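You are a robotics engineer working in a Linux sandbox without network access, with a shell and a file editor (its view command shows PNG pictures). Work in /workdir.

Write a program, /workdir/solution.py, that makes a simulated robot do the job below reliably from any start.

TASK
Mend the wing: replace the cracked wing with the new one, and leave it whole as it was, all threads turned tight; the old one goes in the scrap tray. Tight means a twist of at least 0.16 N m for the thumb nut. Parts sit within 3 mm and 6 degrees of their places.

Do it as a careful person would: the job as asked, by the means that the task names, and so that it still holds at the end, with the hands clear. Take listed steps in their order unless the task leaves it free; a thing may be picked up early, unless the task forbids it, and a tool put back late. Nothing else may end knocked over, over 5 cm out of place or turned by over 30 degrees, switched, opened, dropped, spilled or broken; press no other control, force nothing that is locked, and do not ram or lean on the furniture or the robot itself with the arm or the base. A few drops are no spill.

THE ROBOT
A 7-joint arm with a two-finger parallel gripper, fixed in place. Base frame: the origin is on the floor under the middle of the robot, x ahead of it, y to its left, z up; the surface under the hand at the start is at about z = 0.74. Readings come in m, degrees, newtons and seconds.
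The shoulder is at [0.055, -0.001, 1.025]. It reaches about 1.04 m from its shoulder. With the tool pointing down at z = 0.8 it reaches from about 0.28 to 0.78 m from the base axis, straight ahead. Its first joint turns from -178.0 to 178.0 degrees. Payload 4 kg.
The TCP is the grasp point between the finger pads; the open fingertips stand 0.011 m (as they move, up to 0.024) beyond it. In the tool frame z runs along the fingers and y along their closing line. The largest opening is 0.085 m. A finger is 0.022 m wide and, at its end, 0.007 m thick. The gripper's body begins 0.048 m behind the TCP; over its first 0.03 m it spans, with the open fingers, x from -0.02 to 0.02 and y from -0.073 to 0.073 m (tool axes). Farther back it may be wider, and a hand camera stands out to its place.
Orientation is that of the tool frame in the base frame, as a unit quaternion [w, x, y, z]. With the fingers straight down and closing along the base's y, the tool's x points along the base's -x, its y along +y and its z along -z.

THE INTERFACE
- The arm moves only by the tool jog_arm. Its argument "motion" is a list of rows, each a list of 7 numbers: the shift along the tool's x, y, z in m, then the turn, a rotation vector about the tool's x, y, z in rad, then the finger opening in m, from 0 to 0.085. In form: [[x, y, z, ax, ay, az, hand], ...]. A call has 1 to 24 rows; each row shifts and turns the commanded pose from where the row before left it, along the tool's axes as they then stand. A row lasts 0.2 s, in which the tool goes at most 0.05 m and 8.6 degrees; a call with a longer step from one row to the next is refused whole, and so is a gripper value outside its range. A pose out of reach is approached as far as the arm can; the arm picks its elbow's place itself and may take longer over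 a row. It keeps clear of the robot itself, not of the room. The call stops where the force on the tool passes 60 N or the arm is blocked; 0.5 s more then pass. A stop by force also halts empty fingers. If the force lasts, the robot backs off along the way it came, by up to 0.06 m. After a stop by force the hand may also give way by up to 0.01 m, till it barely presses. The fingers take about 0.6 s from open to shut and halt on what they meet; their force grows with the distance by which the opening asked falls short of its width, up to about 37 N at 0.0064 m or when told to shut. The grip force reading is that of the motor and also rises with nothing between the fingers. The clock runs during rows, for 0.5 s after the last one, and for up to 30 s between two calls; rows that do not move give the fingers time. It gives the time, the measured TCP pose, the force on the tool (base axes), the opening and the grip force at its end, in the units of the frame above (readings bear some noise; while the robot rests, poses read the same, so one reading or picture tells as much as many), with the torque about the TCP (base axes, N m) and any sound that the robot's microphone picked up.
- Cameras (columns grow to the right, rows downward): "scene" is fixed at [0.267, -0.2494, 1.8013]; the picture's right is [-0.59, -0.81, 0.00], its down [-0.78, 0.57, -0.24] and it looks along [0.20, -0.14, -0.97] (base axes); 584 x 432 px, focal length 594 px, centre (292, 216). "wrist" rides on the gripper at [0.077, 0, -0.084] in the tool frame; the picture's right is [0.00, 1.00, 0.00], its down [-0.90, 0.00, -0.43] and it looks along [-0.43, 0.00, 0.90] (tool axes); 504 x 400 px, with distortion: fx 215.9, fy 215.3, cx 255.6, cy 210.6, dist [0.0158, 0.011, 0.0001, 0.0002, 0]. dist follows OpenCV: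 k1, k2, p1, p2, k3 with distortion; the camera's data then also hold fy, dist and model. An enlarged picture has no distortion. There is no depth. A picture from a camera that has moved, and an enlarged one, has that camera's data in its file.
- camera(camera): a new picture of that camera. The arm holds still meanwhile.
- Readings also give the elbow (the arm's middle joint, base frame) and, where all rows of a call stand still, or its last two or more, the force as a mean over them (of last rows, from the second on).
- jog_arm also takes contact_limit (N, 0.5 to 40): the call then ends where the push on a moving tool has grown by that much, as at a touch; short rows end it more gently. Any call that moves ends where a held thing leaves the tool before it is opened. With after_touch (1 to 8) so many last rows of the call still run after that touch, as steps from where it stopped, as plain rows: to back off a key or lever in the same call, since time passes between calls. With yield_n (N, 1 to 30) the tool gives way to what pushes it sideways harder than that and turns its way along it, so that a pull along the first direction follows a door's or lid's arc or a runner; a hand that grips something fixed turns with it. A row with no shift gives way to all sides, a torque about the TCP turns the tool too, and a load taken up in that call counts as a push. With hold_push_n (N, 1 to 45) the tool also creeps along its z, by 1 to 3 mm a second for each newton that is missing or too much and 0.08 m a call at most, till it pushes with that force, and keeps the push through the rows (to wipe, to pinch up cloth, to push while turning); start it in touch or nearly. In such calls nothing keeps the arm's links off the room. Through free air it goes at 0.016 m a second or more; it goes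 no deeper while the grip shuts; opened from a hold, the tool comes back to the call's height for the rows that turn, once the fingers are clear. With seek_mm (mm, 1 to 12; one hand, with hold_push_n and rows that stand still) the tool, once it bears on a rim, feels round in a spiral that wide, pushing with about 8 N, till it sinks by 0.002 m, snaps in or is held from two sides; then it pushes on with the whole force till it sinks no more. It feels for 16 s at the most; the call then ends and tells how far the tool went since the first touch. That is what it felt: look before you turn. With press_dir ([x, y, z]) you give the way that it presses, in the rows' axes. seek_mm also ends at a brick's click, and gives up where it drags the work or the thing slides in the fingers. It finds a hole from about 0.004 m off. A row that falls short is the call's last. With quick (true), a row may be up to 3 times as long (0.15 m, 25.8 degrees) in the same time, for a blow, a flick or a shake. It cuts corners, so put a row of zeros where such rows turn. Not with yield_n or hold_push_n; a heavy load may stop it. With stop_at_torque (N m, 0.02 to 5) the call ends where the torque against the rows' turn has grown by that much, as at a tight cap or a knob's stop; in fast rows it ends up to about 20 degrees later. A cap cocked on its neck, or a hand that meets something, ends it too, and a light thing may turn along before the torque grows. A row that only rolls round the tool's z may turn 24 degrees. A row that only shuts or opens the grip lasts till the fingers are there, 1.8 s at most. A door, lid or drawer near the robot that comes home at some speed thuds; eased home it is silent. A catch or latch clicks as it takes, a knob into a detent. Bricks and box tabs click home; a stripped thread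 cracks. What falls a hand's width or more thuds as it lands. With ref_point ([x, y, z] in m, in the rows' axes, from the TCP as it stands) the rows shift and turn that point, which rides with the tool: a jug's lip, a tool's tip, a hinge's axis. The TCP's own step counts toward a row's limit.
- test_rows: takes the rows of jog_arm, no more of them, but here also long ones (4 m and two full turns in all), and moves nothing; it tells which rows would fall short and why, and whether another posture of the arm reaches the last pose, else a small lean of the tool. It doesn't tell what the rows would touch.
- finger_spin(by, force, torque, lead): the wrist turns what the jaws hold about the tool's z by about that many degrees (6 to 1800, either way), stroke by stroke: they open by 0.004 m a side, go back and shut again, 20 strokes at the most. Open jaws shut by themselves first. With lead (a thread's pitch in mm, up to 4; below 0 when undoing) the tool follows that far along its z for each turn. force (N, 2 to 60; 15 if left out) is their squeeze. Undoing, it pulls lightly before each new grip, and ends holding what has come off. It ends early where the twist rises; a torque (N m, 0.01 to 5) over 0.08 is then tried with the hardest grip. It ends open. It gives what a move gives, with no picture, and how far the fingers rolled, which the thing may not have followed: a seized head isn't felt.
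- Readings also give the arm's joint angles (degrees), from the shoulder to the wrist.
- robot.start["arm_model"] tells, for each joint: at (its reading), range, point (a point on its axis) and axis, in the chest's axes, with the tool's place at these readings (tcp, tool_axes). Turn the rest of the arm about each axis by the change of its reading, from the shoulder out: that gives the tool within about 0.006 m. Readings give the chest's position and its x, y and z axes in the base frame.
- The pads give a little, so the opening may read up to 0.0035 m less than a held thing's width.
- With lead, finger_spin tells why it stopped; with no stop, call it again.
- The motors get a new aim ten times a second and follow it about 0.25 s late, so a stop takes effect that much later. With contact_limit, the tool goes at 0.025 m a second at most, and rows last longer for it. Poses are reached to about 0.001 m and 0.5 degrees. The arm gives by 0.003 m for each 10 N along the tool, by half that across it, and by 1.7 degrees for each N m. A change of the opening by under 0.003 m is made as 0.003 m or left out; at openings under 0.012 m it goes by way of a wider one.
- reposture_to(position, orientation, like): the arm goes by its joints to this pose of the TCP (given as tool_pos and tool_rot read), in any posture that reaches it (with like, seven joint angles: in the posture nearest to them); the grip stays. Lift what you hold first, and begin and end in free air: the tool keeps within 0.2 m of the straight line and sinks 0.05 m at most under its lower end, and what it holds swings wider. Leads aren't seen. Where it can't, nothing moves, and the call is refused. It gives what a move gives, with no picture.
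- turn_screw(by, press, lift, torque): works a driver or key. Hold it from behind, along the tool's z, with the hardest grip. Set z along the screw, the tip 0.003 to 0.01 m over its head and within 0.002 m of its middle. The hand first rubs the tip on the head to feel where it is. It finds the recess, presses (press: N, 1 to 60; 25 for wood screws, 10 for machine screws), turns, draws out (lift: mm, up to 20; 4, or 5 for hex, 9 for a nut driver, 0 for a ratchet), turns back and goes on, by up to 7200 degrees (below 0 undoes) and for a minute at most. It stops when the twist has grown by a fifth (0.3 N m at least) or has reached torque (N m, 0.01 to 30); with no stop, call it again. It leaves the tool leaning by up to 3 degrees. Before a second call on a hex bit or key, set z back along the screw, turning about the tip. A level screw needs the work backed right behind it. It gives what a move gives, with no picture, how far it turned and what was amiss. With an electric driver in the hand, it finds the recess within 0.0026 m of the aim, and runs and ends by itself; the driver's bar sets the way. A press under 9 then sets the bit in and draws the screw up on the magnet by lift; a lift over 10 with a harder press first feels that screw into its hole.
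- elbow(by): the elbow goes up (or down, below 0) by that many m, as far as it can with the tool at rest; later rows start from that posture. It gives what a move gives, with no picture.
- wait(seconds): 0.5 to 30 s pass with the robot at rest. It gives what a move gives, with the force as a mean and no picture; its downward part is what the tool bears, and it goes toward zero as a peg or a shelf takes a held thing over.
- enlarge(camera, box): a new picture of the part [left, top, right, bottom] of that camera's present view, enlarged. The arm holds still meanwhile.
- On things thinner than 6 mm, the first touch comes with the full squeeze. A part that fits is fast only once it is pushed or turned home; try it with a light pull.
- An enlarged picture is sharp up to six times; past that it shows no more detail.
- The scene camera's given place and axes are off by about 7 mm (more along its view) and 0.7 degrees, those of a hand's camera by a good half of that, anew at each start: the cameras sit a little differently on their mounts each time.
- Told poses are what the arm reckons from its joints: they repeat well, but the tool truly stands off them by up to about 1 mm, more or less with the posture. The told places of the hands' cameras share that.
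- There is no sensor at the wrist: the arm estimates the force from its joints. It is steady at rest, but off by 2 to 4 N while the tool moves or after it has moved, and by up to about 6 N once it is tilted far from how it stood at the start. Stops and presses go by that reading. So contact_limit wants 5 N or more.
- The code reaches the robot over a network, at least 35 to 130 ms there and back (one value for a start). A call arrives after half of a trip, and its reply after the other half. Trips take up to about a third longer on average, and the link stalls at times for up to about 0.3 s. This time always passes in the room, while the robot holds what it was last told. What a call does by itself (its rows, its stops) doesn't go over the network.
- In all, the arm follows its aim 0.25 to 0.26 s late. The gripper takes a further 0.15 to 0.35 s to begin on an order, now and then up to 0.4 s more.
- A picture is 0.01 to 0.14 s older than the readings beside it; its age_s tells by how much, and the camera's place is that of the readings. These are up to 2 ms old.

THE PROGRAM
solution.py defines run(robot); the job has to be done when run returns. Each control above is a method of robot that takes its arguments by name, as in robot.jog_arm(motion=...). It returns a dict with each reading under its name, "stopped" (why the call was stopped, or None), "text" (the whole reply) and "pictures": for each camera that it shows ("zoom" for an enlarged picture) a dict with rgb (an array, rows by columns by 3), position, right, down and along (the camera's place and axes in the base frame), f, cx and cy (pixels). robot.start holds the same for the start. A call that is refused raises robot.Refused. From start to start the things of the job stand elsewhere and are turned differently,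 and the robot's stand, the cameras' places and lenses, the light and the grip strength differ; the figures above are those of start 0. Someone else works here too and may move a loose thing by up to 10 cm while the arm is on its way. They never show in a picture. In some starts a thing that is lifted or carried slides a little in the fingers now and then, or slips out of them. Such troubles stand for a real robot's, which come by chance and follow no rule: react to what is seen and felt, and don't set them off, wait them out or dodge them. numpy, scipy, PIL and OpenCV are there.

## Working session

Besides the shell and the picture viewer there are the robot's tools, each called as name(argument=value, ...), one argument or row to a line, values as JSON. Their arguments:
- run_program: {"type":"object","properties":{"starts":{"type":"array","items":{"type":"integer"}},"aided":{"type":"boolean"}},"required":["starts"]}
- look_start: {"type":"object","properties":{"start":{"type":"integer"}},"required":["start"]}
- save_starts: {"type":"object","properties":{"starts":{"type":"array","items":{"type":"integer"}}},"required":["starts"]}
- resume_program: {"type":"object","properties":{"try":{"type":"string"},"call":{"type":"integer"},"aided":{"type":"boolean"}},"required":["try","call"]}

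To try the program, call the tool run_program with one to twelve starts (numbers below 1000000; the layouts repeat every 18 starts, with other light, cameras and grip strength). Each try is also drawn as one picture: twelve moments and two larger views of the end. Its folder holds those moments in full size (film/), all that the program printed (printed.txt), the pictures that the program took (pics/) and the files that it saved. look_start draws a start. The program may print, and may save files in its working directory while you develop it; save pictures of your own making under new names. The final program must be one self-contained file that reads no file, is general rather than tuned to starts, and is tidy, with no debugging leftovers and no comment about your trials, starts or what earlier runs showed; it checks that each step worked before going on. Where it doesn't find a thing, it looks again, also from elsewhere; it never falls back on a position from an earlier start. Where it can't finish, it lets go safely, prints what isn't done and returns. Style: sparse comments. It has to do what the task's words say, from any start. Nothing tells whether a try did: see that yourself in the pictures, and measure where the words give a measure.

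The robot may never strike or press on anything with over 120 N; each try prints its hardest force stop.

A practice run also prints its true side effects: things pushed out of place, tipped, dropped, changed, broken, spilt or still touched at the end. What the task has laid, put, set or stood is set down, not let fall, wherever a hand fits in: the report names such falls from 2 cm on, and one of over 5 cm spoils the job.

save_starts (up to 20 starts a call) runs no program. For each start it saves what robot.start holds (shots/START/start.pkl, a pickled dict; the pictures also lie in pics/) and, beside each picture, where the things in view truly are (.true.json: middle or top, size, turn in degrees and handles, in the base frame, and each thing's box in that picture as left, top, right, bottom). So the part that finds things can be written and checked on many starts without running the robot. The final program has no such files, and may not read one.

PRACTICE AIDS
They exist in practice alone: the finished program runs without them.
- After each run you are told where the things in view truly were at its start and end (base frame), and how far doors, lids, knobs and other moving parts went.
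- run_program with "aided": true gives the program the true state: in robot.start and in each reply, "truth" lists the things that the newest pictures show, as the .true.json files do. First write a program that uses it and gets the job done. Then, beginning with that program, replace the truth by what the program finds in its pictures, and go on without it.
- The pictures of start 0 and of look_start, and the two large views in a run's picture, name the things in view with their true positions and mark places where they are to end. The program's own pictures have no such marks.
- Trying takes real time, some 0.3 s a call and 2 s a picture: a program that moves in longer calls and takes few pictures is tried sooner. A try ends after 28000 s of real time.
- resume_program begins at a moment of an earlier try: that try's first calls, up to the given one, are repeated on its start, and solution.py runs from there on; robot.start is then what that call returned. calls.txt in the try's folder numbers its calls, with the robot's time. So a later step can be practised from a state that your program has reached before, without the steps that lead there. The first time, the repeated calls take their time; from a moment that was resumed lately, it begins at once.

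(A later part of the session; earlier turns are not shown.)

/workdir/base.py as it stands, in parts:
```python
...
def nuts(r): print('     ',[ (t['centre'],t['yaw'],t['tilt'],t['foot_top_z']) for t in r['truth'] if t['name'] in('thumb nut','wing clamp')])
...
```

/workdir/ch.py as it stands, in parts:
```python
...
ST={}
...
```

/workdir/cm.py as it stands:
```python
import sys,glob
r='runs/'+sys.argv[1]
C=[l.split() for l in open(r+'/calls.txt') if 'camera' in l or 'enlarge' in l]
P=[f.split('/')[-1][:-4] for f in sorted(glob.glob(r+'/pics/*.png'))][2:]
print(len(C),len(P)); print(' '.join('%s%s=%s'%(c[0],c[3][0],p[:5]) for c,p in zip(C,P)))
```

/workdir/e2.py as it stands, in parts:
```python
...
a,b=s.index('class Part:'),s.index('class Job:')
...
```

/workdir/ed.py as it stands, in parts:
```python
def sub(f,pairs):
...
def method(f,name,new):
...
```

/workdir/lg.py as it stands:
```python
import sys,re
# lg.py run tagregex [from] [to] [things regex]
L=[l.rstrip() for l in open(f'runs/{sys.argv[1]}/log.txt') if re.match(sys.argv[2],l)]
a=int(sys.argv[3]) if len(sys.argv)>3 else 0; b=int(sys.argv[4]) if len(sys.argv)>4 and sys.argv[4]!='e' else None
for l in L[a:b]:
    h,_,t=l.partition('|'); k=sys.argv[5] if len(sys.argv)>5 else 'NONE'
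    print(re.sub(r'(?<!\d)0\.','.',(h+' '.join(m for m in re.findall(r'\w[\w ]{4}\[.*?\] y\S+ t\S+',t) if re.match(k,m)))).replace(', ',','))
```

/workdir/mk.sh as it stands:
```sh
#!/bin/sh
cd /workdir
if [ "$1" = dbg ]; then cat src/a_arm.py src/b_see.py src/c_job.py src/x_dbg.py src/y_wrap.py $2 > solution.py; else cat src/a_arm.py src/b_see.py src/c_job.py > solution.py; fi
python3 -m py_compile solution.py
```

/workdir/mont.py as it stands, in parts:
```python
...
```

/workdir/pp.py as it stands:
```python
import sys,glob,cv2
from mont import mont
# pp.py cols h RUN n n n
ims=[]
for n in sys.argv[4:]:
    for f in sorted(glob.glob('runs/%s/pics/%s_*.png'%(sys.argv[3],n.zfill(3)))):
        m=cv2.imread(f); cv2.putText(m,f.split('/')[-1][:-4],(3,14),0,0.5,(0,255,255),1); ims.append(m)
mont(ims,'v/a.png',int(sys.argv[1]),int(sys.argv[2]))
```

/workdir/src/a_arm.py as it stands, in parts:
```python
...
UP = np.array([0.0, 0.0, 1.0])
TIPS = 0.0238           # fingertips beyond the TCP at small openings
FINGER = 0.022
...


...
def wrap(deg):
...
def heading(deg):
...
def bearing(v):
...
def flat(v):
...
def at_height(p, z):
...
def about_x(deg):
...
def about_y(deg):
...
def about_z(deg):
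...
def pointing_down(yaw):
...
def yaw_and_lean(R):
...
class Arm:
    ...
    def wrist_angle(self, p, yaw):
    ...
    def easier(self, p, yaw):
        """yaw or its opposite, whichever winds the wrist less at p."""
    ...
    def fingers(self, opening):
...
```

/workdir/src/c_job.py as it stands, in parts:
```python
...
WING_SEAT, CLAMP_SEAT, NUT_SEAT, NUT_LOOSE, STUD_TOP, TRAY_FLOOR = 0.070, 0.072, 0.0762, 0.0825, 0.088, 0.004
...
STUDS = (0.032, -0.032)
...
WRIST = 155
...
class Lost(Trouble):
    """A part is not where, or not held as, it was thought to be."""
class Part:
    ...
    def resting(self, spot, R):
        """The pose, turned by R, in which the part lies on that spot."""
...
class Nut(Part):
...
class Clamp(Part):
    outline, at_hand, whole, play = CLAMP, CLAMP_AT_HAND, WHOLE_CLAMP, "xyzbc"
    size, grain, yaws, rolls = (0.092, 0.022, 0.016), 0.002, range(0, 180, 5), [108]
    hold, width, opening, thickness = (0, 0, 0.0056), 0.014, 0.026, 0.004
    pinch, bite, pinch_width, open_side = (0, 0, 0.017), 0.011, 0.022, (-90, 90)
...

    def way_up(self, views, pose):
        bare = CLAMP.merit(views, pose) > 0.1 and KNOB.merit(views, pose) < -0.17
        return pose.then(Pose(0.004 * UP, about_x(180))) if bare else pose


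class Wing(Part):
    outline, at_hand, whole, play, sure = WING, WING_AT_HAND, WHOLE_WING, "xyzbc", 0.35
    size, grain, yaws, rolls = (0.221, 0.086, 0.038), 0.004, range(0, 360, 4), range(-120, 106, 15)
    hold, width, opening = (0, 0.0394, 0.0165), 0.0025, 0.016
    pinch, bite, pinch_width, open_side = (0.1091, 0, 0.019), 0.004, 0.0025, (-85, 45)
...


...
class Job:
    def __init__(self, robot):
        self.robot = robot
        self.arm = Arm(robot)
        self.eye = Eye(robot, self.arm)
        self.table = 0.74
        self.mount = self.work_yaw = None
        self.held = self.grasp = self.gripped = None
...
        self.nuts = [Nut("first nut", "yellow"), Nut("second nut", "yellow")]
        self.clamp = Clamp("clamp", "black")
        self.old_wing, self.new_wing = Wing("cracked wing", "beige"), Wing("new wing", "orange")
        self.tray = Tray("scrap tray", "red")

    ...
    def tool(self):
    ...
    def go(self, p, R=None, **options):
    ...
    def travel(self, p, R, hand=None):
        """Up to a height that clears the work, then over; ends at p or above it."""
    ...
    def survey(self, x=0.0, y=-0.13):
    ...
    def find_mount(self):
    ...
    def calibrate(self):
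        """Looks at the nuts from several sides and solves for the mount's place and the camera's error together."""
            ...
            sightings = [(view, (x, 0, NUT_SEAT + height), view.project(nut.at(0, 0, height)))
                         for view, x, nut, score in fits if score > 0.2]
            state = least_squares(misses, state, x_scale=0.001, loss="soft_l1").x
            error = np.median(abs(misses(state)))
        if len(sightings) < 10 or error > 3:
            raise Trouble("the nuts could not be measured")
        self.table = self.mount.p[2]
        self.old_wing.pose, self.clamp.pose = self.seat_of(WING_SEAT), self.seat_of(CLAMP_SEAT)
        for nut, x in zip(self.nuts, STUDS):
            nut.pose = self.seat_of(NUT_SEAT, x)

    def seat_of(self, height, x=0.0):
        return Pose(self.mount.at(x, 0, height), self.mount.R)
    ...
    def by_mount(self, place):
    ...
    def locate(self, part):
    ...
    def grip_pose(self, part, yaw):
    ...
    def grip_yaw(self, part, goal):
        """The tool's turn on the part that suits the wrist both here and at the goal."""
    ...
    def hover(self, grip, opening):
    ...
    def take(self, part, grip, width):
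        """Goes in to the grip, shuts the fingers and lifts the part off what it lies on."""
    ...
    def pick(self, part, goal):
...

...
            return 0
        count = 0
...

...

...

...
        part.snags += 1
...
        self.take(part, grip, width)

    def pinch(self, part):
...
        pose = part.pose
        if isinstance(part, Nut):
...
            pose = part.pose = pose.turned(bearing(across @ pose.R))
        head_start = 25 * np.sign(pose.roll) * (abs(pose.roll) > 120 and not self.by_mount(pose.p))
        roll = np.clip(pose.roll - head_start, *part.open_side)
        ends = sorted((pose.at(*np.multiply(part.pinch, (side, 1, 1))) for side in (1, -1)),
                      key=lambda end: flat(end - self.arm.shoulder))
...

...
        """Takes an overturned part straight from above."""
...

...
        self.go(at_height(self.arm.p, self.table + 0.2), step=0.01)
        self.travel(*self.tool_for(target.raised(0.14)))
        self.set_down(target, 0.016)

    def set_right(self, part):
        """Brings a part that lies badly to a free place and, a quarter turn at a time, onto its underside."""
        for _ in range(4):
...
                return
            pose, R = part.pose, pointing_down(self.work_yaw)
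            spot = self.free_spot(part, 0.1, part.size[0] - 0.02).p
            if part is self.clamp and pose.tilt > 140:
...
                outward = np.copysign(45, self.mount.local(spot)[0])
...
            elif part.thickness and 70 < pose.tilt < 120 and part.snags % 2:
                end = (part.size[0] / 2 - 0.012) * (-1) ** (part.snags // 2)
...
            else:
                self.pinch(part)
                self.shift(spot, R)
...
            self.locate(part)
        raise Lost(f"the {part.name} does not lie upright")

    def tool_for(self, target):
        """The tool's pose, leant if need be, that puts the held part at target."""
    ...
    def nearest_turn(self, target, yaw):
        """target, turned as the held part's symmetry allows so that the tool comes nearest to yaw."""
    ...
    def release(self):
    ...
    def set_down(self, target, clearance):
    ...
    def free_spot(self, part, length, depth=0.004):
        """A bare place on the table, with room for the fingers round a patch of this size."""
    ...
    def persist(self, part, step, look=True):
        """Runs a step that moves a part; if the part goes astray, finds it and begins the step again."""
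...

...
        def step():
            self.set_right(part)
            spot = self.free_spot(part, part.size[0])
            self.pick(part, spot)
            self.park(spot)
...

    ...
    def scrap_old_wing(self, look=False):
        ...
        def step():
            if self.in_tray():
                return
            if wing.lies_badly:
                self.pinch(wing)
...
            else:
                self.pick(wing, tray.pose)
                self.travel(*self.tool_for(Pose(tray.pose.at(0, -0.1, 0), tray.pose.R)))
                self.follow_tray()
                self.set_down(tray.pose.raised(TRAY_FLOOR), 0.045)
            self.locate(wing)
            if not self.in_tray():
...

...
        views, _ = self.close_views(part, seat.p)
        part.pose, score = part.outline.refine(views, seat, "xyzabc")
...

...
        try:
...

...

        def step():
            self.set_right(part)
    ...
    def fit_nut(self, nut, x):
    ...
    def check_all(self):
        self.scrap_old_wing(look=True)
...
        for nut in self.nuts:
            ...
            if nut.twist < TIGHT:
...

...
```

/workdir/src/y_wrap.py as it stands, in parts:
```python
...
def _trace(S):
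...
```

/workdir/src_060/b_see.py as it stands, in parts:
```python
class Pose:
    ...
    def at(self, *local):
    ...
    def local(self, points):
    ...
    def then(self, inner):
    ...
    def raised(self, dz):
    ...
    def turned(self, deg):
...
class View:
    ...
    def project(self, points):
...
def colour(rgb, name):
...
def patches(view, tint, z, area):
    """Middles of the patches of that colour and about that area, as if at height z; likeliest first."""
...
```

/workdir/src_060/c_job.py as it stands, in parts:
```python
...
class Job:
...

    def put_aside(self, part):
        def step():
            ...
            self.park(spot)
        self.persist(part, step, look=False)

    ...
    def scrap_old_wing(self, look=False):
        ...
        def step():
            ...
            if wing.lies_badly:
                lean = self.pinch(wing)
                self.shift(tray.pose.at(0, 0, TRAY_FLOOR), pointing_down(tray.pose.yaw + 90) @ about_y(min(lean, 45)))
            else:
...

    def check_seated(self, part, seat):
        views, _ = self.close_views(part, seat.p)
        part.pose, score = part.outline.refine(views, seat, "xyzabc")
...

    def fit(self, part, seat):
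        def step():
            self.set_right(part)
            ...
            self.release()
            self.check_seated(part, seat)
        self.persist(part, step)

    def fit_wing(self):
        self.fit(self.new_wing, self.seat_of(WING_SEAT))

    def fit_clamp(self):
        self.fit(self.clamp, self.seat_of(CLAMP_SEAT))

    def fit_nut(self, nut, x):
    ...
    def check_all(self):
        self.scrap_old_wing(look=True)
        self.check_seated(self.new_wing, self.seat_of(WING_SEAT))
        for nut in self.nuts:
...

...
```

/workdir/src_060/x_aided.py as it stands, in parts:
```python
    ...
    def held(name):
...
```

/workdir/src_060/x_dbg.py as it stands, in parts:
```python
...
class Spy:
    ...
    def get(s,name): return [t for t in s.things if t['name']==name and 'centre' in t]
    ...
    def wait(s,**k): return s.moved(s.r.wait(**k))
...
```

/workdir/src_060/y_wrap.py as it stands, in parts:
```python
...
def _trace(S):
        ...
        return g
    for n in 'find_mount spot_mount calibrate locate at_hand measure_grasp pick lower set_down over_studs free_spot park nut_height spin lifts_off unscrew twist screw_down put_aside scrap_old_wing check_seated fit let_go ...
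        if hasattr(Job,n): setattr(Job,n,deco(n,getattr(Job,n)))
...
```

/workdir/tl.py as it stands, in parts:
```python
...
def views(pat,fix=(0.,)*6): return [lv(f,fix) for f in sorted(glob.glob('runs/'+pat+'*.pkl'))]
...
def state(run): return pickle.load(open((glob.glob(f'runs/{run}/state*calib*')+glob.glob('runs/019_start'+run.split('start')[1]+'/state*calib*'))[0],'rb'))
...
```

```bash
cd /workdir && cat > e1.py <<'E'
from ed import *
F='src/c_job.py'
sub('src/a_arm.py',[("FINGER = 0.022\n","""FINGER = 0.022
# Points of the fingers, their links, the body and the camera, in the tool frame
HAND = np.array([(x, y, z) for xs, half, z in (((-0.011, 0.011), 0.025, 0.01), ((-0.02, 0.02), 0.05, -0.025),
                                              ((-0.02, 0.02), 0.065, -0.05), ((-0.04, 0.04), 0.045, -0.08),
                                              ((0.065, 0.095), 0.047, -0.072))
                 for x in xs for y in np.linspace(-half, half, 7)])
""")])
sub(F,[("    def pinch(self, part):",'''    def fouling(self, part, grip):
        """How much of the hand would brush the mounted wing at this grip or on the way down to it."""
        if isinstance(part, Wing) or part.pose.p[2] > self.table + 0.055:
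            return 0
        count = 0
        for back, low in ((0.0, 0.06), (0.02, 0.0)):
            x, y, z = self.mount.local(grip.p + (HAND - back * UP) @ grip.R.T).T
            count += np.sum((abs(x) < 0.114) & (abs(y) < 0.046) & (z > low) & (z < np.minimum(0.11, 0.106 + y / 2)))
        return count

    def seize(self, part, point, R, width, bite):
        """Takes the part at point with the hand turned to R, but leant as it takes to clear the mounted wing."""
        floor = max(self.table, part.pose.p[2] - part.resting(np.zeros(3), part.pose.R).p[2])

        def grip_with(R):
            room = (point[2] - floor - 0.001 - FINGER / 2 * abs(R[2, 0])) / -R[2, 2]
            return Pose(point + (min(bite, room) - TIPS) * R[:, 2], R)

        grip = min((grip_with(R @ about_y(lean)) for lean in (0, 15, -15, 30, -30, 45)), key=lambda g: self.fouling(part, g))
        part.snags += 1
        if self.fouling(part, grip) and part.snags < 3:
            raise Lost(f"the wing is in the way of this grip on the {part.name}")
        self.hover(grip, max(0.016, width + 0.008))
        self.take(part, grip, width)

    def pinch(self, part):''')])
method(F,'pinch','''    def pinch(self, part):
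        """Takes a part that lies badly so that leaning the hand, camera up, will right it."""
        pose = part.pose
        if isinstance(part, Nut):
            across = np.cross(UP, pose.R[:, 2]) if 15 < pose.tilt < 160 else heading(self.work_yaw + 90 + 90 * part.snags)
            pose = part.pose = pose.turned(bearing(across @ pose.R))
        head_start = 25 * np.sign(pose.roll) * (abs(pose.roll) > 120 and not self.by_mount(pose.p))
        roll = np.clip(pose.roll - head_start, *part.open_side)
        ends = sorted((pose.at(*np.multiply(part.pinch, (side, 1, 1))) for side in (1, -1)),
                      key=lambda end: flat(end - self.arm.shoulder))
        point, R = ends[part.snags % 2], pose.R @ about_x(-roll) @ pointing_down(-90 if roll > 0 else 90)
        if abs(self.arm.wrist_angle(point, yaw_and_lean(R)[0])) > (WRIST if pose.tilt > 15 else 90):
            R = R @ about_z(180)
        self.seize(part, point, R, part.pinch_width, part.bite)
''')
method(F,'nip','''    def nip(self, part, x, yaw, width):
        """Takes an overturned part straight from above."""
        point = part.pose.at(x, 0, part.thickness / 2)
        self.seize(part, point, pointing_down(self.arm.easier(point, yaw)), width, 0.003)
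''')
method(F,'shift','''    def shift(self, spot, R, most=55):
        """Sets the held part down on spot, as upright as the hand gets it by leaning from R."""
        turns = [R @ about_y(lean) @ self.grasp.R for lean in range(-most // 2, most + 1)]
        target = self.held.resting(spot, max(turns, key=lambda turned: turned[2, 2]))
        self.go(self.arm.p - 0.015 * self.arm.R[:, 2], step=0.005)
        self.go(at_height(self.arm.p, self.table + 0.2), step=0.01)
        self.travel(*self.tool_for(target.raised(0.14)))
        self.set_down(target, 0.016)
''')
method(F,'set_right','''    def set_right(self, part):
        """Brings a part that lies badly to a free place and, a quarter turn at a time, onto its underside."""
        for _ in range(4):
            if not part.lies_badly and not self.fouling(part, self.grip_pose(part, self.grip_yaw(part, self.mount))):
                return
            pose, R = part.pose, pointing_down(self.work_yaw)
            spot = self.free_spot(part, 0.1, part.size[0] - 0.02).p
            if part is self.clamp and pose.tilt > 140:
                self.nip(part, 0.0, pose.yaw, part.size[1])
                outward = np.copysign(45, self.mount.local(spot)[0])
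                self.shift(spot + 0.006 * UP, pointing_down(self.mount.yaw + 90) @ about_x(outward), 0)
            elif part.thickness and 70 < pose.tilt < 120 and part.snags % 2:
                end = (part.size[0] / 2 - 0.012) * (-1) ** (part.snags // 2)
                self.nip(part, end, bearing(pose.R[:, 2]) + 90, part.thickness)
                self.shift(spot, R @ about_y(np.degrees(np.arcsin(self.arm.R[2, 0]))), 0)
            else:
                self.pinch(part)
                self.shift(spot, R)
            if self.by_mount(pose.p):
                self.restack()
            self.locate(part)
        raise Lost(f"the {part.name} does not lie upright")
''')
sub(F,[("""                lean = self.pinch(wing)
                self.shift(tray.pose.at(0, 0, TRAY_FLOOR), pointing_down(tray.pose.yaw + 90) @ about_y(min(lean, 45)))""","""                self.pinch(wing)
                self.shift(tray.pose.at(0, 0, TRAY_FLOOR), pointing_down(tray.pose.yaw + 90), 44)"""),
("        self.nuts = [Nut(","        self.unsecured = []\n        self.nuts = [Nut("),
("""        for nut, x in zip(self.nuts, STUDS):
            self.fit_nut(nut, x)
""","""        for nut, x in zip(self.nuts, STUDS):
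            self.fit_nut(nut, x)
            self.unsecured = []
"""),
("self.check_seated(self.new_wing, self.seat_of(WING_SEAT))","self.check_seated(self.new_wing)"),
("""    def check_seated(self, part, seat):
""","""    def check_seated(self, part):
        seat = self.seat_of(part.seat)
"""),
("""    def fit(self, part, seat):
""","""    def restack(self):
        \"\"\"Going after a fallen part, the hand may have knocked those that no nut holds yet.\"\"\"
        try:
            for part in self.unsecured:
                self.check_seated(part)
        except Lost:
            parts, self.unsecured = self.unsecured, []
            for part in parts[1:]:
                self.put_aside(part, look=True)
            for part in parts:
                self.fit(part)

    def fit(self, part):
        seat = self.seat_of(part.seat)

"""),
("""            self.check_seated(part, seat)
        self.persist(part, step)

    def fit_wing(self):
        self.fit(self.new_wing, self.seat_of(WING_SEAT))

    def fit_clamp(self):
        self.fit(self.clamp, self.seat_of(CLAMP_SEAT))
""","""            self.check_seated(part)
        self.persist(part, step)
        self.unsecured.append(part)

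    def fit_wing(self):
        self.fit(self.new_wing)

    def fit_clamp(self):
        self.fit(self.clamp)
"""),
("    def put_aside(self, part):","    def put_aside(self, part, look=False):"),("self.persist(part, step, look=False)","self.persist(part, step, look)"),
("""0.011, 0.022, (-90, 90)
""","""0.011, 0.022, (-90, 90)
    seat = CLAMP_SEAT
"""),
("""0.004, 0.0025, (-85, 45)
""","""0.004, 0.0025, (-85, 45)
    seat = WING_SEAT
""")])
E
python3 e1.py; sed -i 's/ pinch nip shift / pinch nip seize restack shift /' src/y_wrap.py; ./mk.sh; python3 names.py
cat > v/m4.py <<'E'

def STAGE(job,stage):
    S=job.robot; rnd=random.Random(os.urandom(8)); part={7:job.clamp,8:job.nuts[0]}[stage]
    name={7:'wing clamp',8:'thumb nut'}[stage]; job.unsecured=[job.new_wing,job.clamp][:stage-6]
    def tr(name): return [(job.mount.local(np.array(t['centre'])).round(3).tolist(),round(wrap(t['yaw']-job.mount.yaw)),t['tilt']) for t in S.get(name) if flat(t['centre']-job.nuts[1].pose.p)>.01]
    for i in range(5):
        def step():
            job.set_right(part); job.pick(part,job.mount)
        job.persist(part,step)
        x=rnd.choice((-1,1))*rnd.uniform(.06,.1); side=stage==8 and i%2==0
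        t=job.nearest_turn(Pose(job.mount.at(x,rnd.uniform(-.09,-.06),0.06),job.mount.R),job.work_yaw)
        if side: t=Pose(t.p+0.03*UP,pointing_down(job.work_yaw+rnd.uniform(0,60)*np.sign(wrap(job.mount.yaw+90-job.work_yaw)))@about_y(50)@job.grasp.R)
        job.travel(*job.tool_for(t.raised(0.08))); job.go(*job.tool_for(t)); job.held=None; part.pose=job.tool.then(job.grasp); job.arm.fingers(max(0.012,part.width+0.004)); S.wait(seconds=2)
        print('DROP',job.mount.local(part.pose.p).round(3).tolist(),tr(name))
        job.put_aside(part,True); print('   wing',tr('new wing'))
E
python3 ch.py 900 1000 v/m4.py
```

```text
(no output)
```

resume_program(
  try="019_start22",
  call=320,
  aided=true,
)

```text
start 22: the program ran to its end; ended at 682 s after 38 calls; force stops 0; side effects: wg nut on the floor; picture: runs/062_start22/film.png
truly, at the start (base frame, m): new wing middle [0.512, -0.494, 0.759], turned 96.0 degrees; wing clamp middle [0.3, -0.575, 0.82], turned -180.0 degrees; thumb nut middle [0.332, -0.575, 0.823], turned -180.0 degrees; thumb nut middle [0.268, -0.575, 0.823], turned -180.0 degrees; cracked wing middle [0.3, -0.576, 0.829], turned -180.0 degrees; scrap top [0.003, -0.487, 0.744], turned 179.0 degrees; scrap tray middle [0.003, -0.487, 0.758], turned 179.0 degrees; wing leaflet middle [0.265, -0.78, 0.873], turned 168.0 degrees
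truly, at the end (base frame, m): new wing middle [0.3, -0.576, 0.829], turned 180.0 degrees; wing clamp middle [0.3, -0.575, 0.82], turned 180.0 degrees; thumb nut middle [0.3, -0.327, 0.747], turned -1.0 degrees; thumb nut middle [0.781, 0.051, 0.012], turned -134.0 degrees; cracked wing middle [0.001, -0.489, 0.763], turned 179.0 degrees; scrap top [0.003, -0.487, 0.744], turned 179.0 degrees
DROP [0.072, -0.082, 0.09] [([-0.541, -0.636, -0.728], 45, 90)]
FAILED stage 8 the first nut was not found
[[([-0.0, -0.248, 0.007], 179, 0), ([-0.481, -0.626, -0.728], 46, 90)]]
```

```bash
cd /workdir && cat > v/m4.py <<'E'

def STAGE(job,stage):
    S=job.robot; rnd=random.Random(os.urandom(8)); part={7:job.clamp,8:job.nuts[0]}[stage]
    name={7:'wing clamp',8:'thumb nut'}[stage]; job.unsecured=[job.new_wing,job.clamp][:stage-6]
    def tr(name): return [(job.mount.local(np.array(t['centre'])).round(3).tolist(),round(wrap(t['yaw']-job.mount.yaw)),t['tilt']) for t in S.get(name) if flat(t['centre']-job.nuts[1].pose.p)>.01]
    for i in range(5):
        def step():
            job.set_right(part); job.pick(part,job.mount)
        job.persist(part,step)
        x=-rnd.uniform(.095,.11); side=stage==8 and i%2==0
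        t=job.nearest_turn(Pose(job.mount.at(x if side else rnd.choice((-1,1))*rnd.uniform(.06,.1),rnd.uniform(-.085,-.06),0.045),job.mount.R),job.work_yaw)
        if side: t=part.resting(at_height(t.p,job.table+0.003),pointing_down(job.mount.yaw+(90,50,70)[i//2])@about_y(56)@job.grasp.R)
        job.travel(*job.tool_for(t.raised(0.1))); job.go(*job.tool_for(t)); job.release(); S.wait(seconds=2)
        print('DROP',job.mount.local(part.pose.p).round(3).tolist(),tr(name),tr('new wing'))
        job.put_aside(part,True); job.survey(); print('   wing',tr('new wing'))
E
python3 ch.py 900 1000 v/m4.py
```

```text
(no output)
```

resume_program(
  try="019_start22",
  call=320,
  aided=true,
)

```text
start 22: the program ran to its end; ended at 1351 s after 407 calls; force stops 0; side effects: none; picture: runs/063_start22/film.png
truly, at the start (base frame, m): new wing middle [0.512, -0.494, 0.759], turned 96.0 degrees; wing clamp middle [0.3, -0.575, 0.82], turned -180.0 degrees; thumb nut middle [0.332, -0.575, 0.823], turned -180.0 degrees; thumb nut middle [0.268, -0.575, 0.823], turned -180.0 degrees; cracked wing middle [0.3, -0.576, 0.829], turned -180.0 degrees; scrap top [0.003, -0.487, 0.744], turned 179.0 degrees; scrap tray middle [0.003, -0.487, 0.758], turned 179.0 degrees; wing leaflet middle [0.265, -0.78, 0.873], turned 168.0 degrees
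truly, at the end (base frame, m): new wing middle [0.3, -0.576, 0.829], turned 179.0 degrees; wing clamp middle [0.3, -0.575, 0.82], turned 179.0 degrees; thumb nut middle [0.3, -0.327, 0.747], turned -1.0 degrees; thumb nut middle [0.256, -0.408, 0.747], turned -61.0 degrees; cracked wing middle [0.001, -0.489, 0.763], turned 179.0 degrees; scrap top [0.003, -0.487, 0.744], turned 179.0 degrees
DROP [-0.107, -0.065, 0.014] [([-0.108, -0.062, 0.007], -169, 0)] [([-0.0, 0.001, 0.089], 0, 0)]
Trying again: the first nut is not where it was.
   wing [([-0.0, 0.001, 0.089], -1, 0)]
DROP [-0.079, -0.073, 0.046] [([-0.078, -0.073, 0.015], -81, 0)] [([-0.0, 0.001, 0.089], -1, 0)]
Trying again: the wing is in the way of this grip on the first nut.
   wing [([-0.0, 0.001, 0.089], -1, 0)]
DROP [-0.104, -0.079, 0.015] [([-0.103, -0.076, 0.007], 49, 0)] [([-0.0, 0.001, 0.089], -1, 0)]
   wing [([-0.0, 0.001, 0.089], -1, 0)]
DROP [0.062, -0.085, 0.045] [([0.063, -0.085, 0.015], 39, 0)] [([-0.0, 0.001, 0.089], -1, 0)]
Trying again: the wing is in the way of this grip on the first nut.
   wing [([-0.0, 0.001, 0.089], -1, 0)]
DROP [-0.096, -0.056, 0.015] [([-0.096, -0.053, 0.009], 31, 14)] [([-0.0, 0.001, 0.089], -1, 0)]
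Trying again: the wing is in the way of this grip on the first nut.
   wing [([-0.0, 0.001, 0.089], -1, 0)]
OK stage 8
[[([-0.0, -0.248, 0.007], 179, 0), ([0.044, -0.167, 0.007], 119, 0)]]
```

```bash
cd /workdir && cat > e1.py <<'E'
from ed import *
sub('src/c_job.py',[("""            across = np.cross(UP, pose.R[:, 2]) if 15 < pose.tilt < 160 else heading(self.work_yaw + 90 + 90 * part.snags)
""","""            across = np.cross(UP, pose.R[:, 2])
            if not 15 < pose.tilt < 160:
                across = heading(self.work_yaw + 90 * part.snags + (0 if self.by_mount(pose.p) else 90))
""")])
E
python3 e1.py; cat > v/extra.py <<'E'

def run(robot):
    S=Spy(robot); _trace(S); job=Job(S); job.find_mount(); job.calibrate()
E
./mk.sh dbg v/extra.py; for s in 142 143; do python3 cm.py 060_start$s | tr ' ' '\n' | awk -F'[ce]=' '$1>300 && $1<500' | tr '\n' ' '; echo; done
```

```text
302c=349_w 303e=350_z 305e=352_z 307c=354_w 308e=355_z 310e=357_z 313e=360_z 319c=367_w 320e=368_z 322e=370_z 325e=373_z 334e=382_z 336e=384_z 348c=397_w 349e=398_z 351e=400_z 353c=402_w 354e=403_z 356e=405_z 359e=408_z 368e=418_z 370e=420_z 373e=423_z 391e=442_z 403e=454_z 414e=466_z 425e=478_z 456c=510_w 457e=511_z 459e=513_z 462e=516_z 470e=524_z 472e=526_z 476e=531_z 488e=543_z 499e=555_z 
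301e=347_z 303e=349_z 305c=352_w 306e=353_z 308e=355_z 311e=358_z 318e=365_z 320e=367_z 332c=380_w 333e=381_z 335e=383_z 337c=385_w 338e=386_z 340e=388_z 343e=391_z 350e=399_z 352e=401_z 356e=405_z 369e=419_z 382e=432_z 393e=444_z 409e=461_z 443c=496_w 444e=497_z 446e=499_z 449e=502_z 456e=510_z 465c=519_w 466e=520_z 468e=522_z 471e=525_z 478e=533_z 480e=535_z 484e=539_z 498e=553_z 
```

run_program(
  starts=[146],
  aided=true,
)

```text
start 146: the program ran to its end; ended at 35 s after 23 calls; force stops 0; side effects: none; picture: runs/064_start146/film.png
truly, at the start (base frame, m): new wing middle [0.514, -0.134, 0.759], turned 28.0 degrees; wing clamp middle [0.583, -0.371, 0.82], turned -135.0 degrees; thumb nut middle [0.606, -0.349, 0.823], turned -135.0 degrees; thumb nut middle [0.561, -0.394, 0.823], turned -135.0 degrees; cracked wing middle [0.584, -0.372, 0.829], turned -135.0 degrees; scrap top [0.315, -0.497, 0.744], turned -117.0 degrees; scrap tray middle [0.315, -0.497, 0.758], turned -117.0 degrees
truly, at the end (base frame, m): new wing middle [0.514, -0.134, 0.759], turned 28.0 degrees; wing clamp middle [0.583, -0.371, 0.82], turned -135.0 degrees; thumb nut middle [0.606, -0.349, 0.823], turned -135.0 degrees; thumb nut middle [0.561, -0.394, 0.823], turned -135.0 degrees; cracked wing middle [0.584, -0.372, 0.829], turned -135.0 degrees; scrap top [0.315, -0.497, 0.744], turned -117.0 degrees; wing leaflet middle [0.668, -0.573, 0.873], turned -145.0 degrees; scrap tray middle [0.315, -0.497, 0.758], turned -117.0 degrees
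```

```bash
cd /workdir && cat > v/b.py <<'E'
def body(job,arm,S):
    arm.hand=0.02
    job.nuts[0].pose=Pose([0.422,-0.293,0.740],np.eye(3)); job.nuts[1].pose=Pose(job.mount.at(0,-0.1,0.1),np.eye(3))
    job.put_aside(job.nuts[1],True); job.survey()
E
python3 rs.py 064_start146 '*calib*' v/b.py; python3 pp.py 5 200 060_start142 349 350 352 354 360; cp v/a.png v/b.png;  python3 pp.py 5 200 060_start143 499 502 510 519 520; python3 -c "
import cv2,numpy as np
cv2.imwrite('v/a.png',np.vstack([cv2.imread('v/b.png'),cv2.imread('v/a.png')]))"
```

```text
runs/064_start146/state_0023_calibrate.pk
```

resume_program(
  try="060_start146",
  call=211,
  aided=true,
)

```text
start 146: the program crashed; ended at 499 s after 21 calls; force stops 0; side effects: none; picture: runs/065_start146/film.png
truly, at the start (base frame, m): new wing middle [0.514, -0.134, 0.759], turned 28.0 degrees; wing clamp middle [0.583, -0.371, 0.82], turned -135.0 degrees; thumb nut middle [0.606, -0.349, 0.823], turned -135.0 degrees; thumb nut middle [0.561, -0.394, 0.823], turned -135.0 degrees; cracked wing middle [0.584, -0.372, 0.829], turned -135.0 degrees; scrap top [0.315, -0.497, 0.744], turned -117.0 degrees; scrap tray middle [0.315, -0.497, 0.758], turned -117.0 degrees
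truly, at the end (base frame, m): new wing middle [0.514, -0.134, 0.759], turned 28.0 degrees; wing clamp middle [0.583, -0.371, 0.82], turned -135.0 degrees; thumb nut middle [0.466, -0.385, 0.753], turned -15.0 degrees; thumb nut middle [0.422, -0.293, 0.747], turned 157.0 degrees; cracked wing middle [0.584, -0.372, 0.829], turned -135.0 degrees; scrap top [0.315, -0.497, 0.744], turned -117.0 degrees
Traceback (most recent call last):
  File "solution.py", line 1379, in run
    body(job,job.arm,S)
    ~~~~^^^^^^^^^^^^^^^
  File "solution.py", line 1383, in body
    job.put_aside(job.nuts[1],True); job.survey()
    ~~~~~~~~~~~~~^^^^^^^^^^^^^^^^^^
  File "solution.py", line 1341, in g
    r=f(self,*a,**k)
  File "solution.py", line 1146, in put_aside
    self.persist(part, step, look)
    ~~~~~~~~~~~~^^^^^^^^^^^^^^^^^^
  File "solution.py", line 1132, in persist
    self.locate(part)
    ~~~~~~~~~~~^^^^^^
  File "solution.py", line 1341, in g
    r=f(self,*a,**k)
  File "solution.py", line 775, in locate
    raise Trouble(f"the {part.name} was not found")
<run_path>.Trouble: the second nut was not found
```

View /workdir/v/a.png

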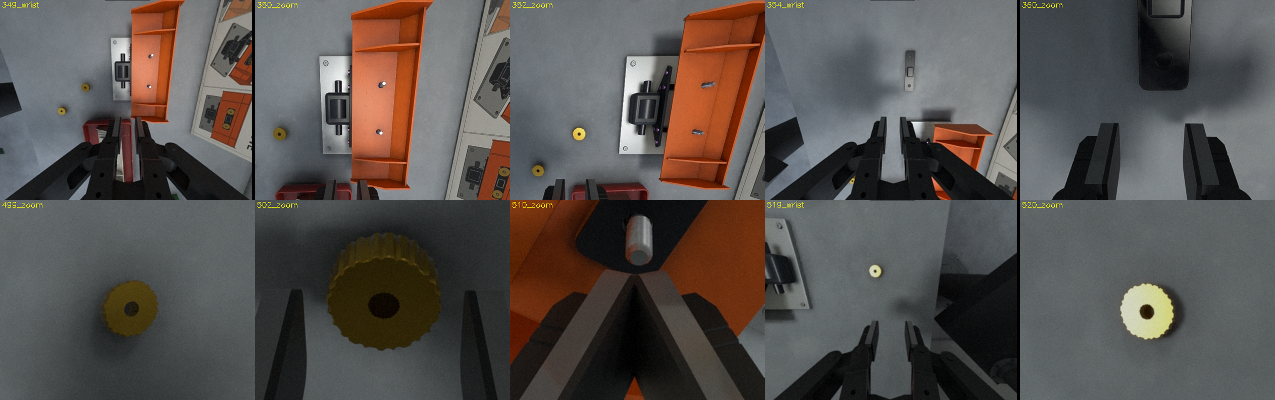

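```bash
cd /workdir && python3 lg.py 065_start146 '(   fit|   PIC)' | cut -c1-100 | tr '\n' ';'; cat > t11.py <<'E'
exec(open('tl.py').read())
import shutil; shutil.copy('runs/064_start146/state_0023_calibrate.pk','runs/065_start146/')
fix=np.array(state('064_start146')['fix']); ims=[]; N=np.array([0.466,-0.385,0.753])
for v in views('065_start146/p*_w',fix):
    u=v.project(N).round().astype(int); m=colour(v.rgb,'yellow')
    print(v.name,u,m[u[1]-10:u[1]+10,u[0]-10:u[0]+10].sum(),[round(flat(p-N),3) for p in patches(v,'yellow',0.747,0.024**2) if flat(p-N)<.05])
    if 15<u[0]<489 and 15<u[1]<385: ims.append(cv2.resize(np.vstack([v.rgb[u[1]-15:u[1]+15,u[0]-15:u[0]+15,::-1],np.dstack([m[u[1]-15:u[1]+15,u[0]-15:u[0]+15]*np.uint8(255)]*3)]),None,fx=5,fy=5,interpolation=0))
cv2.imwrite('v/a.png',np.hstack(ims))
E
python3 t11.py
```

```text
   PIC p001_locate_w;   PIC p002_locate_z;   PIC p003_locate_z;   fit P([.5287,-.3177,.741] y12.5 t122.1) r-134 merit -.092;   fit P([.5133,-.3182,.7562] y-4.7 t.0) r0 merit -.184;   fit P([.5176,-.3051,.8247] y-135.3 t100.4) r100 merit -.084;   PIC p004_survey_w;   PIC p005_locate_w;   PIC p006_locate_z;   PIC p007_locate_z;   fit P([.466,-.3873,.7401] y-1.3 t.0) r0 merit .020;   fit P([.4661,-.3873,.7401] y-6.0 t.0) r0 merit .022;   fit P([.4894,-.396,.7538] y-44.4 t93.5) r94 merit -.004;   PIC p008_survey_w;   PIC p009_survey_w;   PIC p010_survey_w;Traceback (most recent call last):
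  File "/workdir/t11.py", line 4, in <module>
    for v in views('065_start146/p*_w',fix):
             ~~~~~^^^^^^^^^^^^^^^^^^^^^^^^^
  File "<string>", line 19, in views
  File "<string>", line 16, in lv
  File "<string>", line 11, in off_of
FileNotFoundError: [Errno 2] No such file or directory: 'runs/065_start146/pics/000_wrist.json'
```

View /workdir/v/a.png

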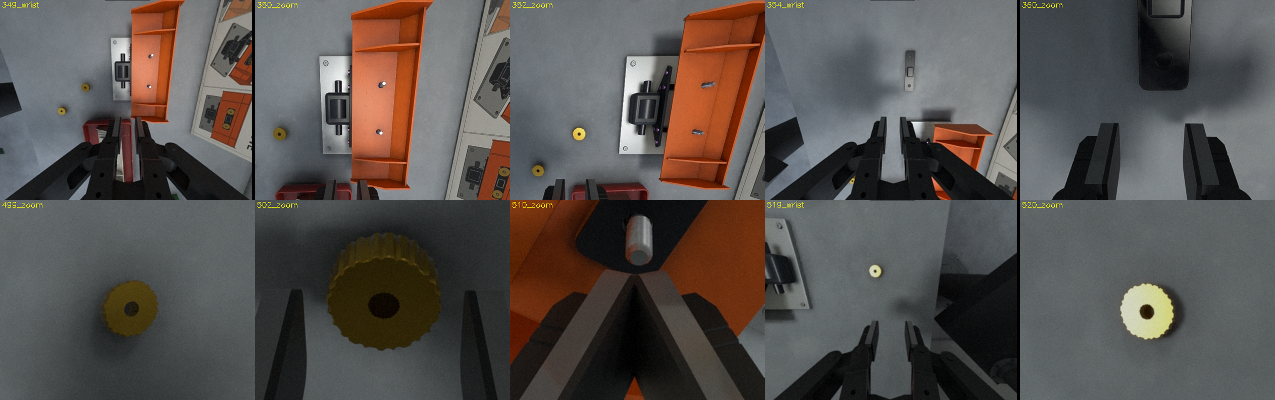

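```bash
cd /workdir && cp solution.py dbg_last.py && cp good_060.py solution.py && wc solution.py src/*.py && diff -r src src_060 | head -400
```

```text
  1244   6541  57510 solution.py
   199    862   7471 src/a_arm.py
   288   1699  14200 src/b_see.py
   804   4263  38126 src/c_job.py
   113    312   7458 src/x_aided.py
    34    207   2751 src/x_dbg.py
    43    167   2544 src/y_wrap.py
    38    134   2216 src/z_chaos.py
  2763  14185 132276 total
diff -r src/a_arm.py src_060/a_arm.py
14,18d13
< # Points of the fingers, their links, the body and the camera, in the tool frame
< HAND = np.array([(x, y, z) for xs, half, z in (((-0.011, 0.011), 0.025, 0.01), ((-0.02, 0.02), 0.05, -0.025),
<                                               ((-0.02, 0.02), 0.065, -0.05), ((-0.04, 0.04), 0.045, -0.08),
<                                               ((0.065, 0.095), 0.047, -0.072))
<                  for x in xs for y in np.linspace(-half, half, 7)])
diff -r src/c_job.py src_060/c_job.py
64d63
<     seat = CLAMP_SEAT
76d74
<     seat = WING_SEAT
92d89
<         self.unsecured = []
368,392d364
<     def fouling(self, part, grip):
<         """How much of the hand would brush the mounted wing at this grip or on the way down to it."""
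<         if isinstance(part, Wing) or part.pose.p[2] > self.table + 0.055:
<             return 0
<         count = 0
<         for back, low in ((0.0, 0.06), (0.02, 0.0)):
<             x, y, z = self.mount.local(grip.p + (HAND - back * UP) @ grip.R.T).T
<             count += np.sum((abs(x) < 0.114) & (abs(y) < 0.046) & (z > low) & (z < np.minimum(0.11, 0.106 + y / 2)))
<         return count
< 
<     def seize(self, part, point, R, width, bite):
<         """Takes the part at point with the hand turned to R, but leant as it takes to clear the mounted wing."""
<         floor = max(self.table, part.pose.p[2] - part.resting(np.zeros(3), part.pose.R).p[2])
< 
<         def grip_with(R):
<             room = (point[2] - floor - 0.001 - FINGER / 2 * abs(R[2, 0])) / -R[2, 2]
<             return Pose(point + (min(bite, room) - TIPS) * R[:, 2], R)
< 
<         grip = min((grip_with(R @ about_y(lean)) for lean in (0, 15, -15, 30, -30, 45)), key=lambda g: self.fouling(part, g))
<         part.snags += 1
<         if self.fouling(part, grip) and part.snags < 3:
<             raise Lost(f"the wing is in the way of this grip on the {part.name}")
<         self.hover(grip, max(0.016, width + 0.008))
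<         self.take(part, grip, width)
< 
394,395c366,368
<         """Takes a part that lies badly so that leaning the hand, camera up, will right it."""
<         pose = part.pose
---
>         """Takes a part that lies badly; returns the lean of the hand, camera up, that would set it upright."""
>         pose, attempt = part.pose, part.snags
>         part.snags += 1
397,399c370
<             across = np.cross(UP, pose.R[:, 2])
<             if not 15 < pose.tilt < 160:
<                 across = heading(self.work_yaw + 90 * part.snags + (0 if self.by_mount(pose.p) else 90))
---
>             across = np.cross(UP, pose.R[:, 2]) if pose.tilt < 160 else heading(self.work_yaw + 90 + 90 * attempt)
405,408c376,385
<         point, R = ends[part.snags % 2], pose.R @ about_x(-roll) @ pointing_down(-90 if roll > 0 else 90)
<         if abs(self.arm.wrist_angle(point, yaw_and_lean(R)[0])) > (WRIST if pose.tilt > 15 else 90):
<             R = R @ about_z(180)
<         self.seize(part, point, R, part.pinch_width, part.bite)
---
>         point, R = ends[attempt % 2], pose.R @ about_x(-roll) @ pointing_down(-90 if roll > 0 else 90)
>         lean = abs(roll)
>         if abs(self.arm.wrist_angle(point, yaw_and_lean(R)[0])) > WRIST:
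>             R, lean = R @ about_z(180), 0
>         floor = max(self.table, pose.p[2] - part.resting(np.zeros(3), pose.R).p[2])
>         bite = min(part.bite, (point[2] - floor - 0.001 - FINGER / 2 * abs(R[2, 0])) / -R[2, 2])
>         grip = Pose(point + (bite - TIPS) * R[:, 2], R)
>         self.hover(grip, max(part.opening, part.pinch_width + 0.008))
>         self.take(part, grip, part.pinch_width)
>         return lean
410c387
<     def nip(self, part, x, yaw, width):
---
>     def nip(self, part, point, yaw, width):
412,413c389,392
<         point = part.pose.at(x, 0, part.thickness / 2)
<         self.seize(part, point, pointing_down(self.arm.easier(point, yaw)), width, 0.003)
---
>         part.snags += 1
>         grip = Pose(point + (TIPS - 0.003) * UP, pointing_down(self.arm.easier(point, yaw)))
>         self.hover(grip, width + 0.012)
>         self.take(part, grip, width)
415,419c394,396
<     def shift(self, spot, R, most=55):
<         """Sets the held part down on spot, as upright as the hand gets it by leaning from R."""
<         turns = [R @ about_y(lean) @ self.grasp.R for lean in range(-most // 2, most + 1)]
<         target = self.held.resting(spot, max(turns, key=lambda turned: turned[2, 2]))
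<         self.go(self.arm.p - 0.015 * self.arm.R[:, 2], step=0.005)
---
>     def shift(self, spot, R):
>         """Sets the held part down on spot with the hand turned to R."""
>         target = self.held.resting(spot, R @ self.grasp.R)
427c404
<             if not part.lies_badly and not self.fouling(part, self.grip_pose(part, self.grip_yaw(part, self.mount))):
---
>             if not part.lies_badly:
432c409
<                 self.nip(part, 0.0, pose.yaw, part.size[1])
---
>                 self.nip(part, pose.at(0, 0, part.thickness / 2), pose.yaw, part.size[1])
434c411
<                 self.shift(spot + 0.006 * UP, pointing_down(self.mount.yaw + 90) @ about_x(outward), 0)
---
>                 self.shift(spot + 0.006 * UP, pointing_down(self.mount.yaw + 90) @ about_x(outward))
437,440c414
<                 self.nip(part, end, bearing(pose.R[:, 2]) + 90, part.thickness)
<                 self.shift(spot, R @ about_y(np.degrees(np.arcsin(self.arm.R[2, 0]))), 0)
<             else:
<                 self.pinch(part)
---
>                 self.nip(part, pose.at(end, 0, part.thickness / 2), bearing(pose.R[:, 2]) + 90, part.thickness)
442,443c416,418
<             if self.by_mount(pose.p):
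<                 self.restack()
---
>             else:
>                 lean = self.pinch(part)
>                 self.shift(spot, R @ about_y(min(lean, 55) if lean < 165 else 0))
653c628
<     def put_aside(self, part, look=False):
---
>     def put_aside(self, part):
659c634
<         self.persist(part, step, look)
---
>         self.persist(part, step, look=False)
693,694c668,669
<                 self.pinch(wing)
<                 self.shift(tray.pose.at(0, 0, TRAY_FLOOR), pointing_down(tray.pose.yaw + 90), 44)
---
>                 lean = self.pinch(wing)
>                 self.shift(tray.pose.at(0, 0, TRAY_FLOOR), pointing_down(tray.pose.yaw + 90) @ about_y(min(lean, 45)))
705,706c680
<     def check_seated(self, part):
<         seat = self.seat_of(part.seat)
---
>     def check_seated(self, part, seat):
712,726c686
<     def restack(self):
<         """Going after a fallen part, the hand may have knocked those that no nut holds yet."""
<         try:
<             for part in self.unsecured:
<                 self.check_seated(part)
<         except Lost:
<             parts, self.unsecured = self.unsecured, []
<             for part in parts[1:]:
<                 self.put_aside(part, look=True)
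<             for part in parts:
<                 self.fit(part)
< 
<     def fit(self, part):
<         seat = self.seat_of(part.seat)
< 
---
>     def fit(self, part, seat):
736c696
<             self.check_seated(part)
---
>             self.check_seated(part, seat)
738d697
<         self.unsecured.append(part)
741c700
<         self.fit(self.new_wing)
---
>         self.fit(self.new_wing, self.seat_of(WING_SEAT))
744c703
<         self.fit(self.clamp)
---
>         self.fit(self.clamp, self.seat_of(CLAMP_SEAT))
763d721
<             self.unsecured = []
767c725
<         self.check_seated(self.new_wing)
---
>         self.check_seated(self.new_wing, self.seat_of(WING_SEAT))
diff -r src/y_wrap.py src_060/y_wrap.py
30c30
<     for n in 'find_mount spot_mount calibrate locate at_hand measure_grasp pick lower set_down over_studs free_spot park nut_height spin lifts_off unscrew twist screw_down put_aside scrap_old_wing check_seated fit let_go survey pinch nip seize restack shift set_right take'.split():
---
>     for n in 'find_mount spot_mount calibrate locate at_hand measure_grasp pick lower set_down over_studs free_spot park nut_height spin lifts_off unscrew twist screw_down put_aside scrap_old_wing check_seated fit let_go survey pinch nip shift set_right take'.split():
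```

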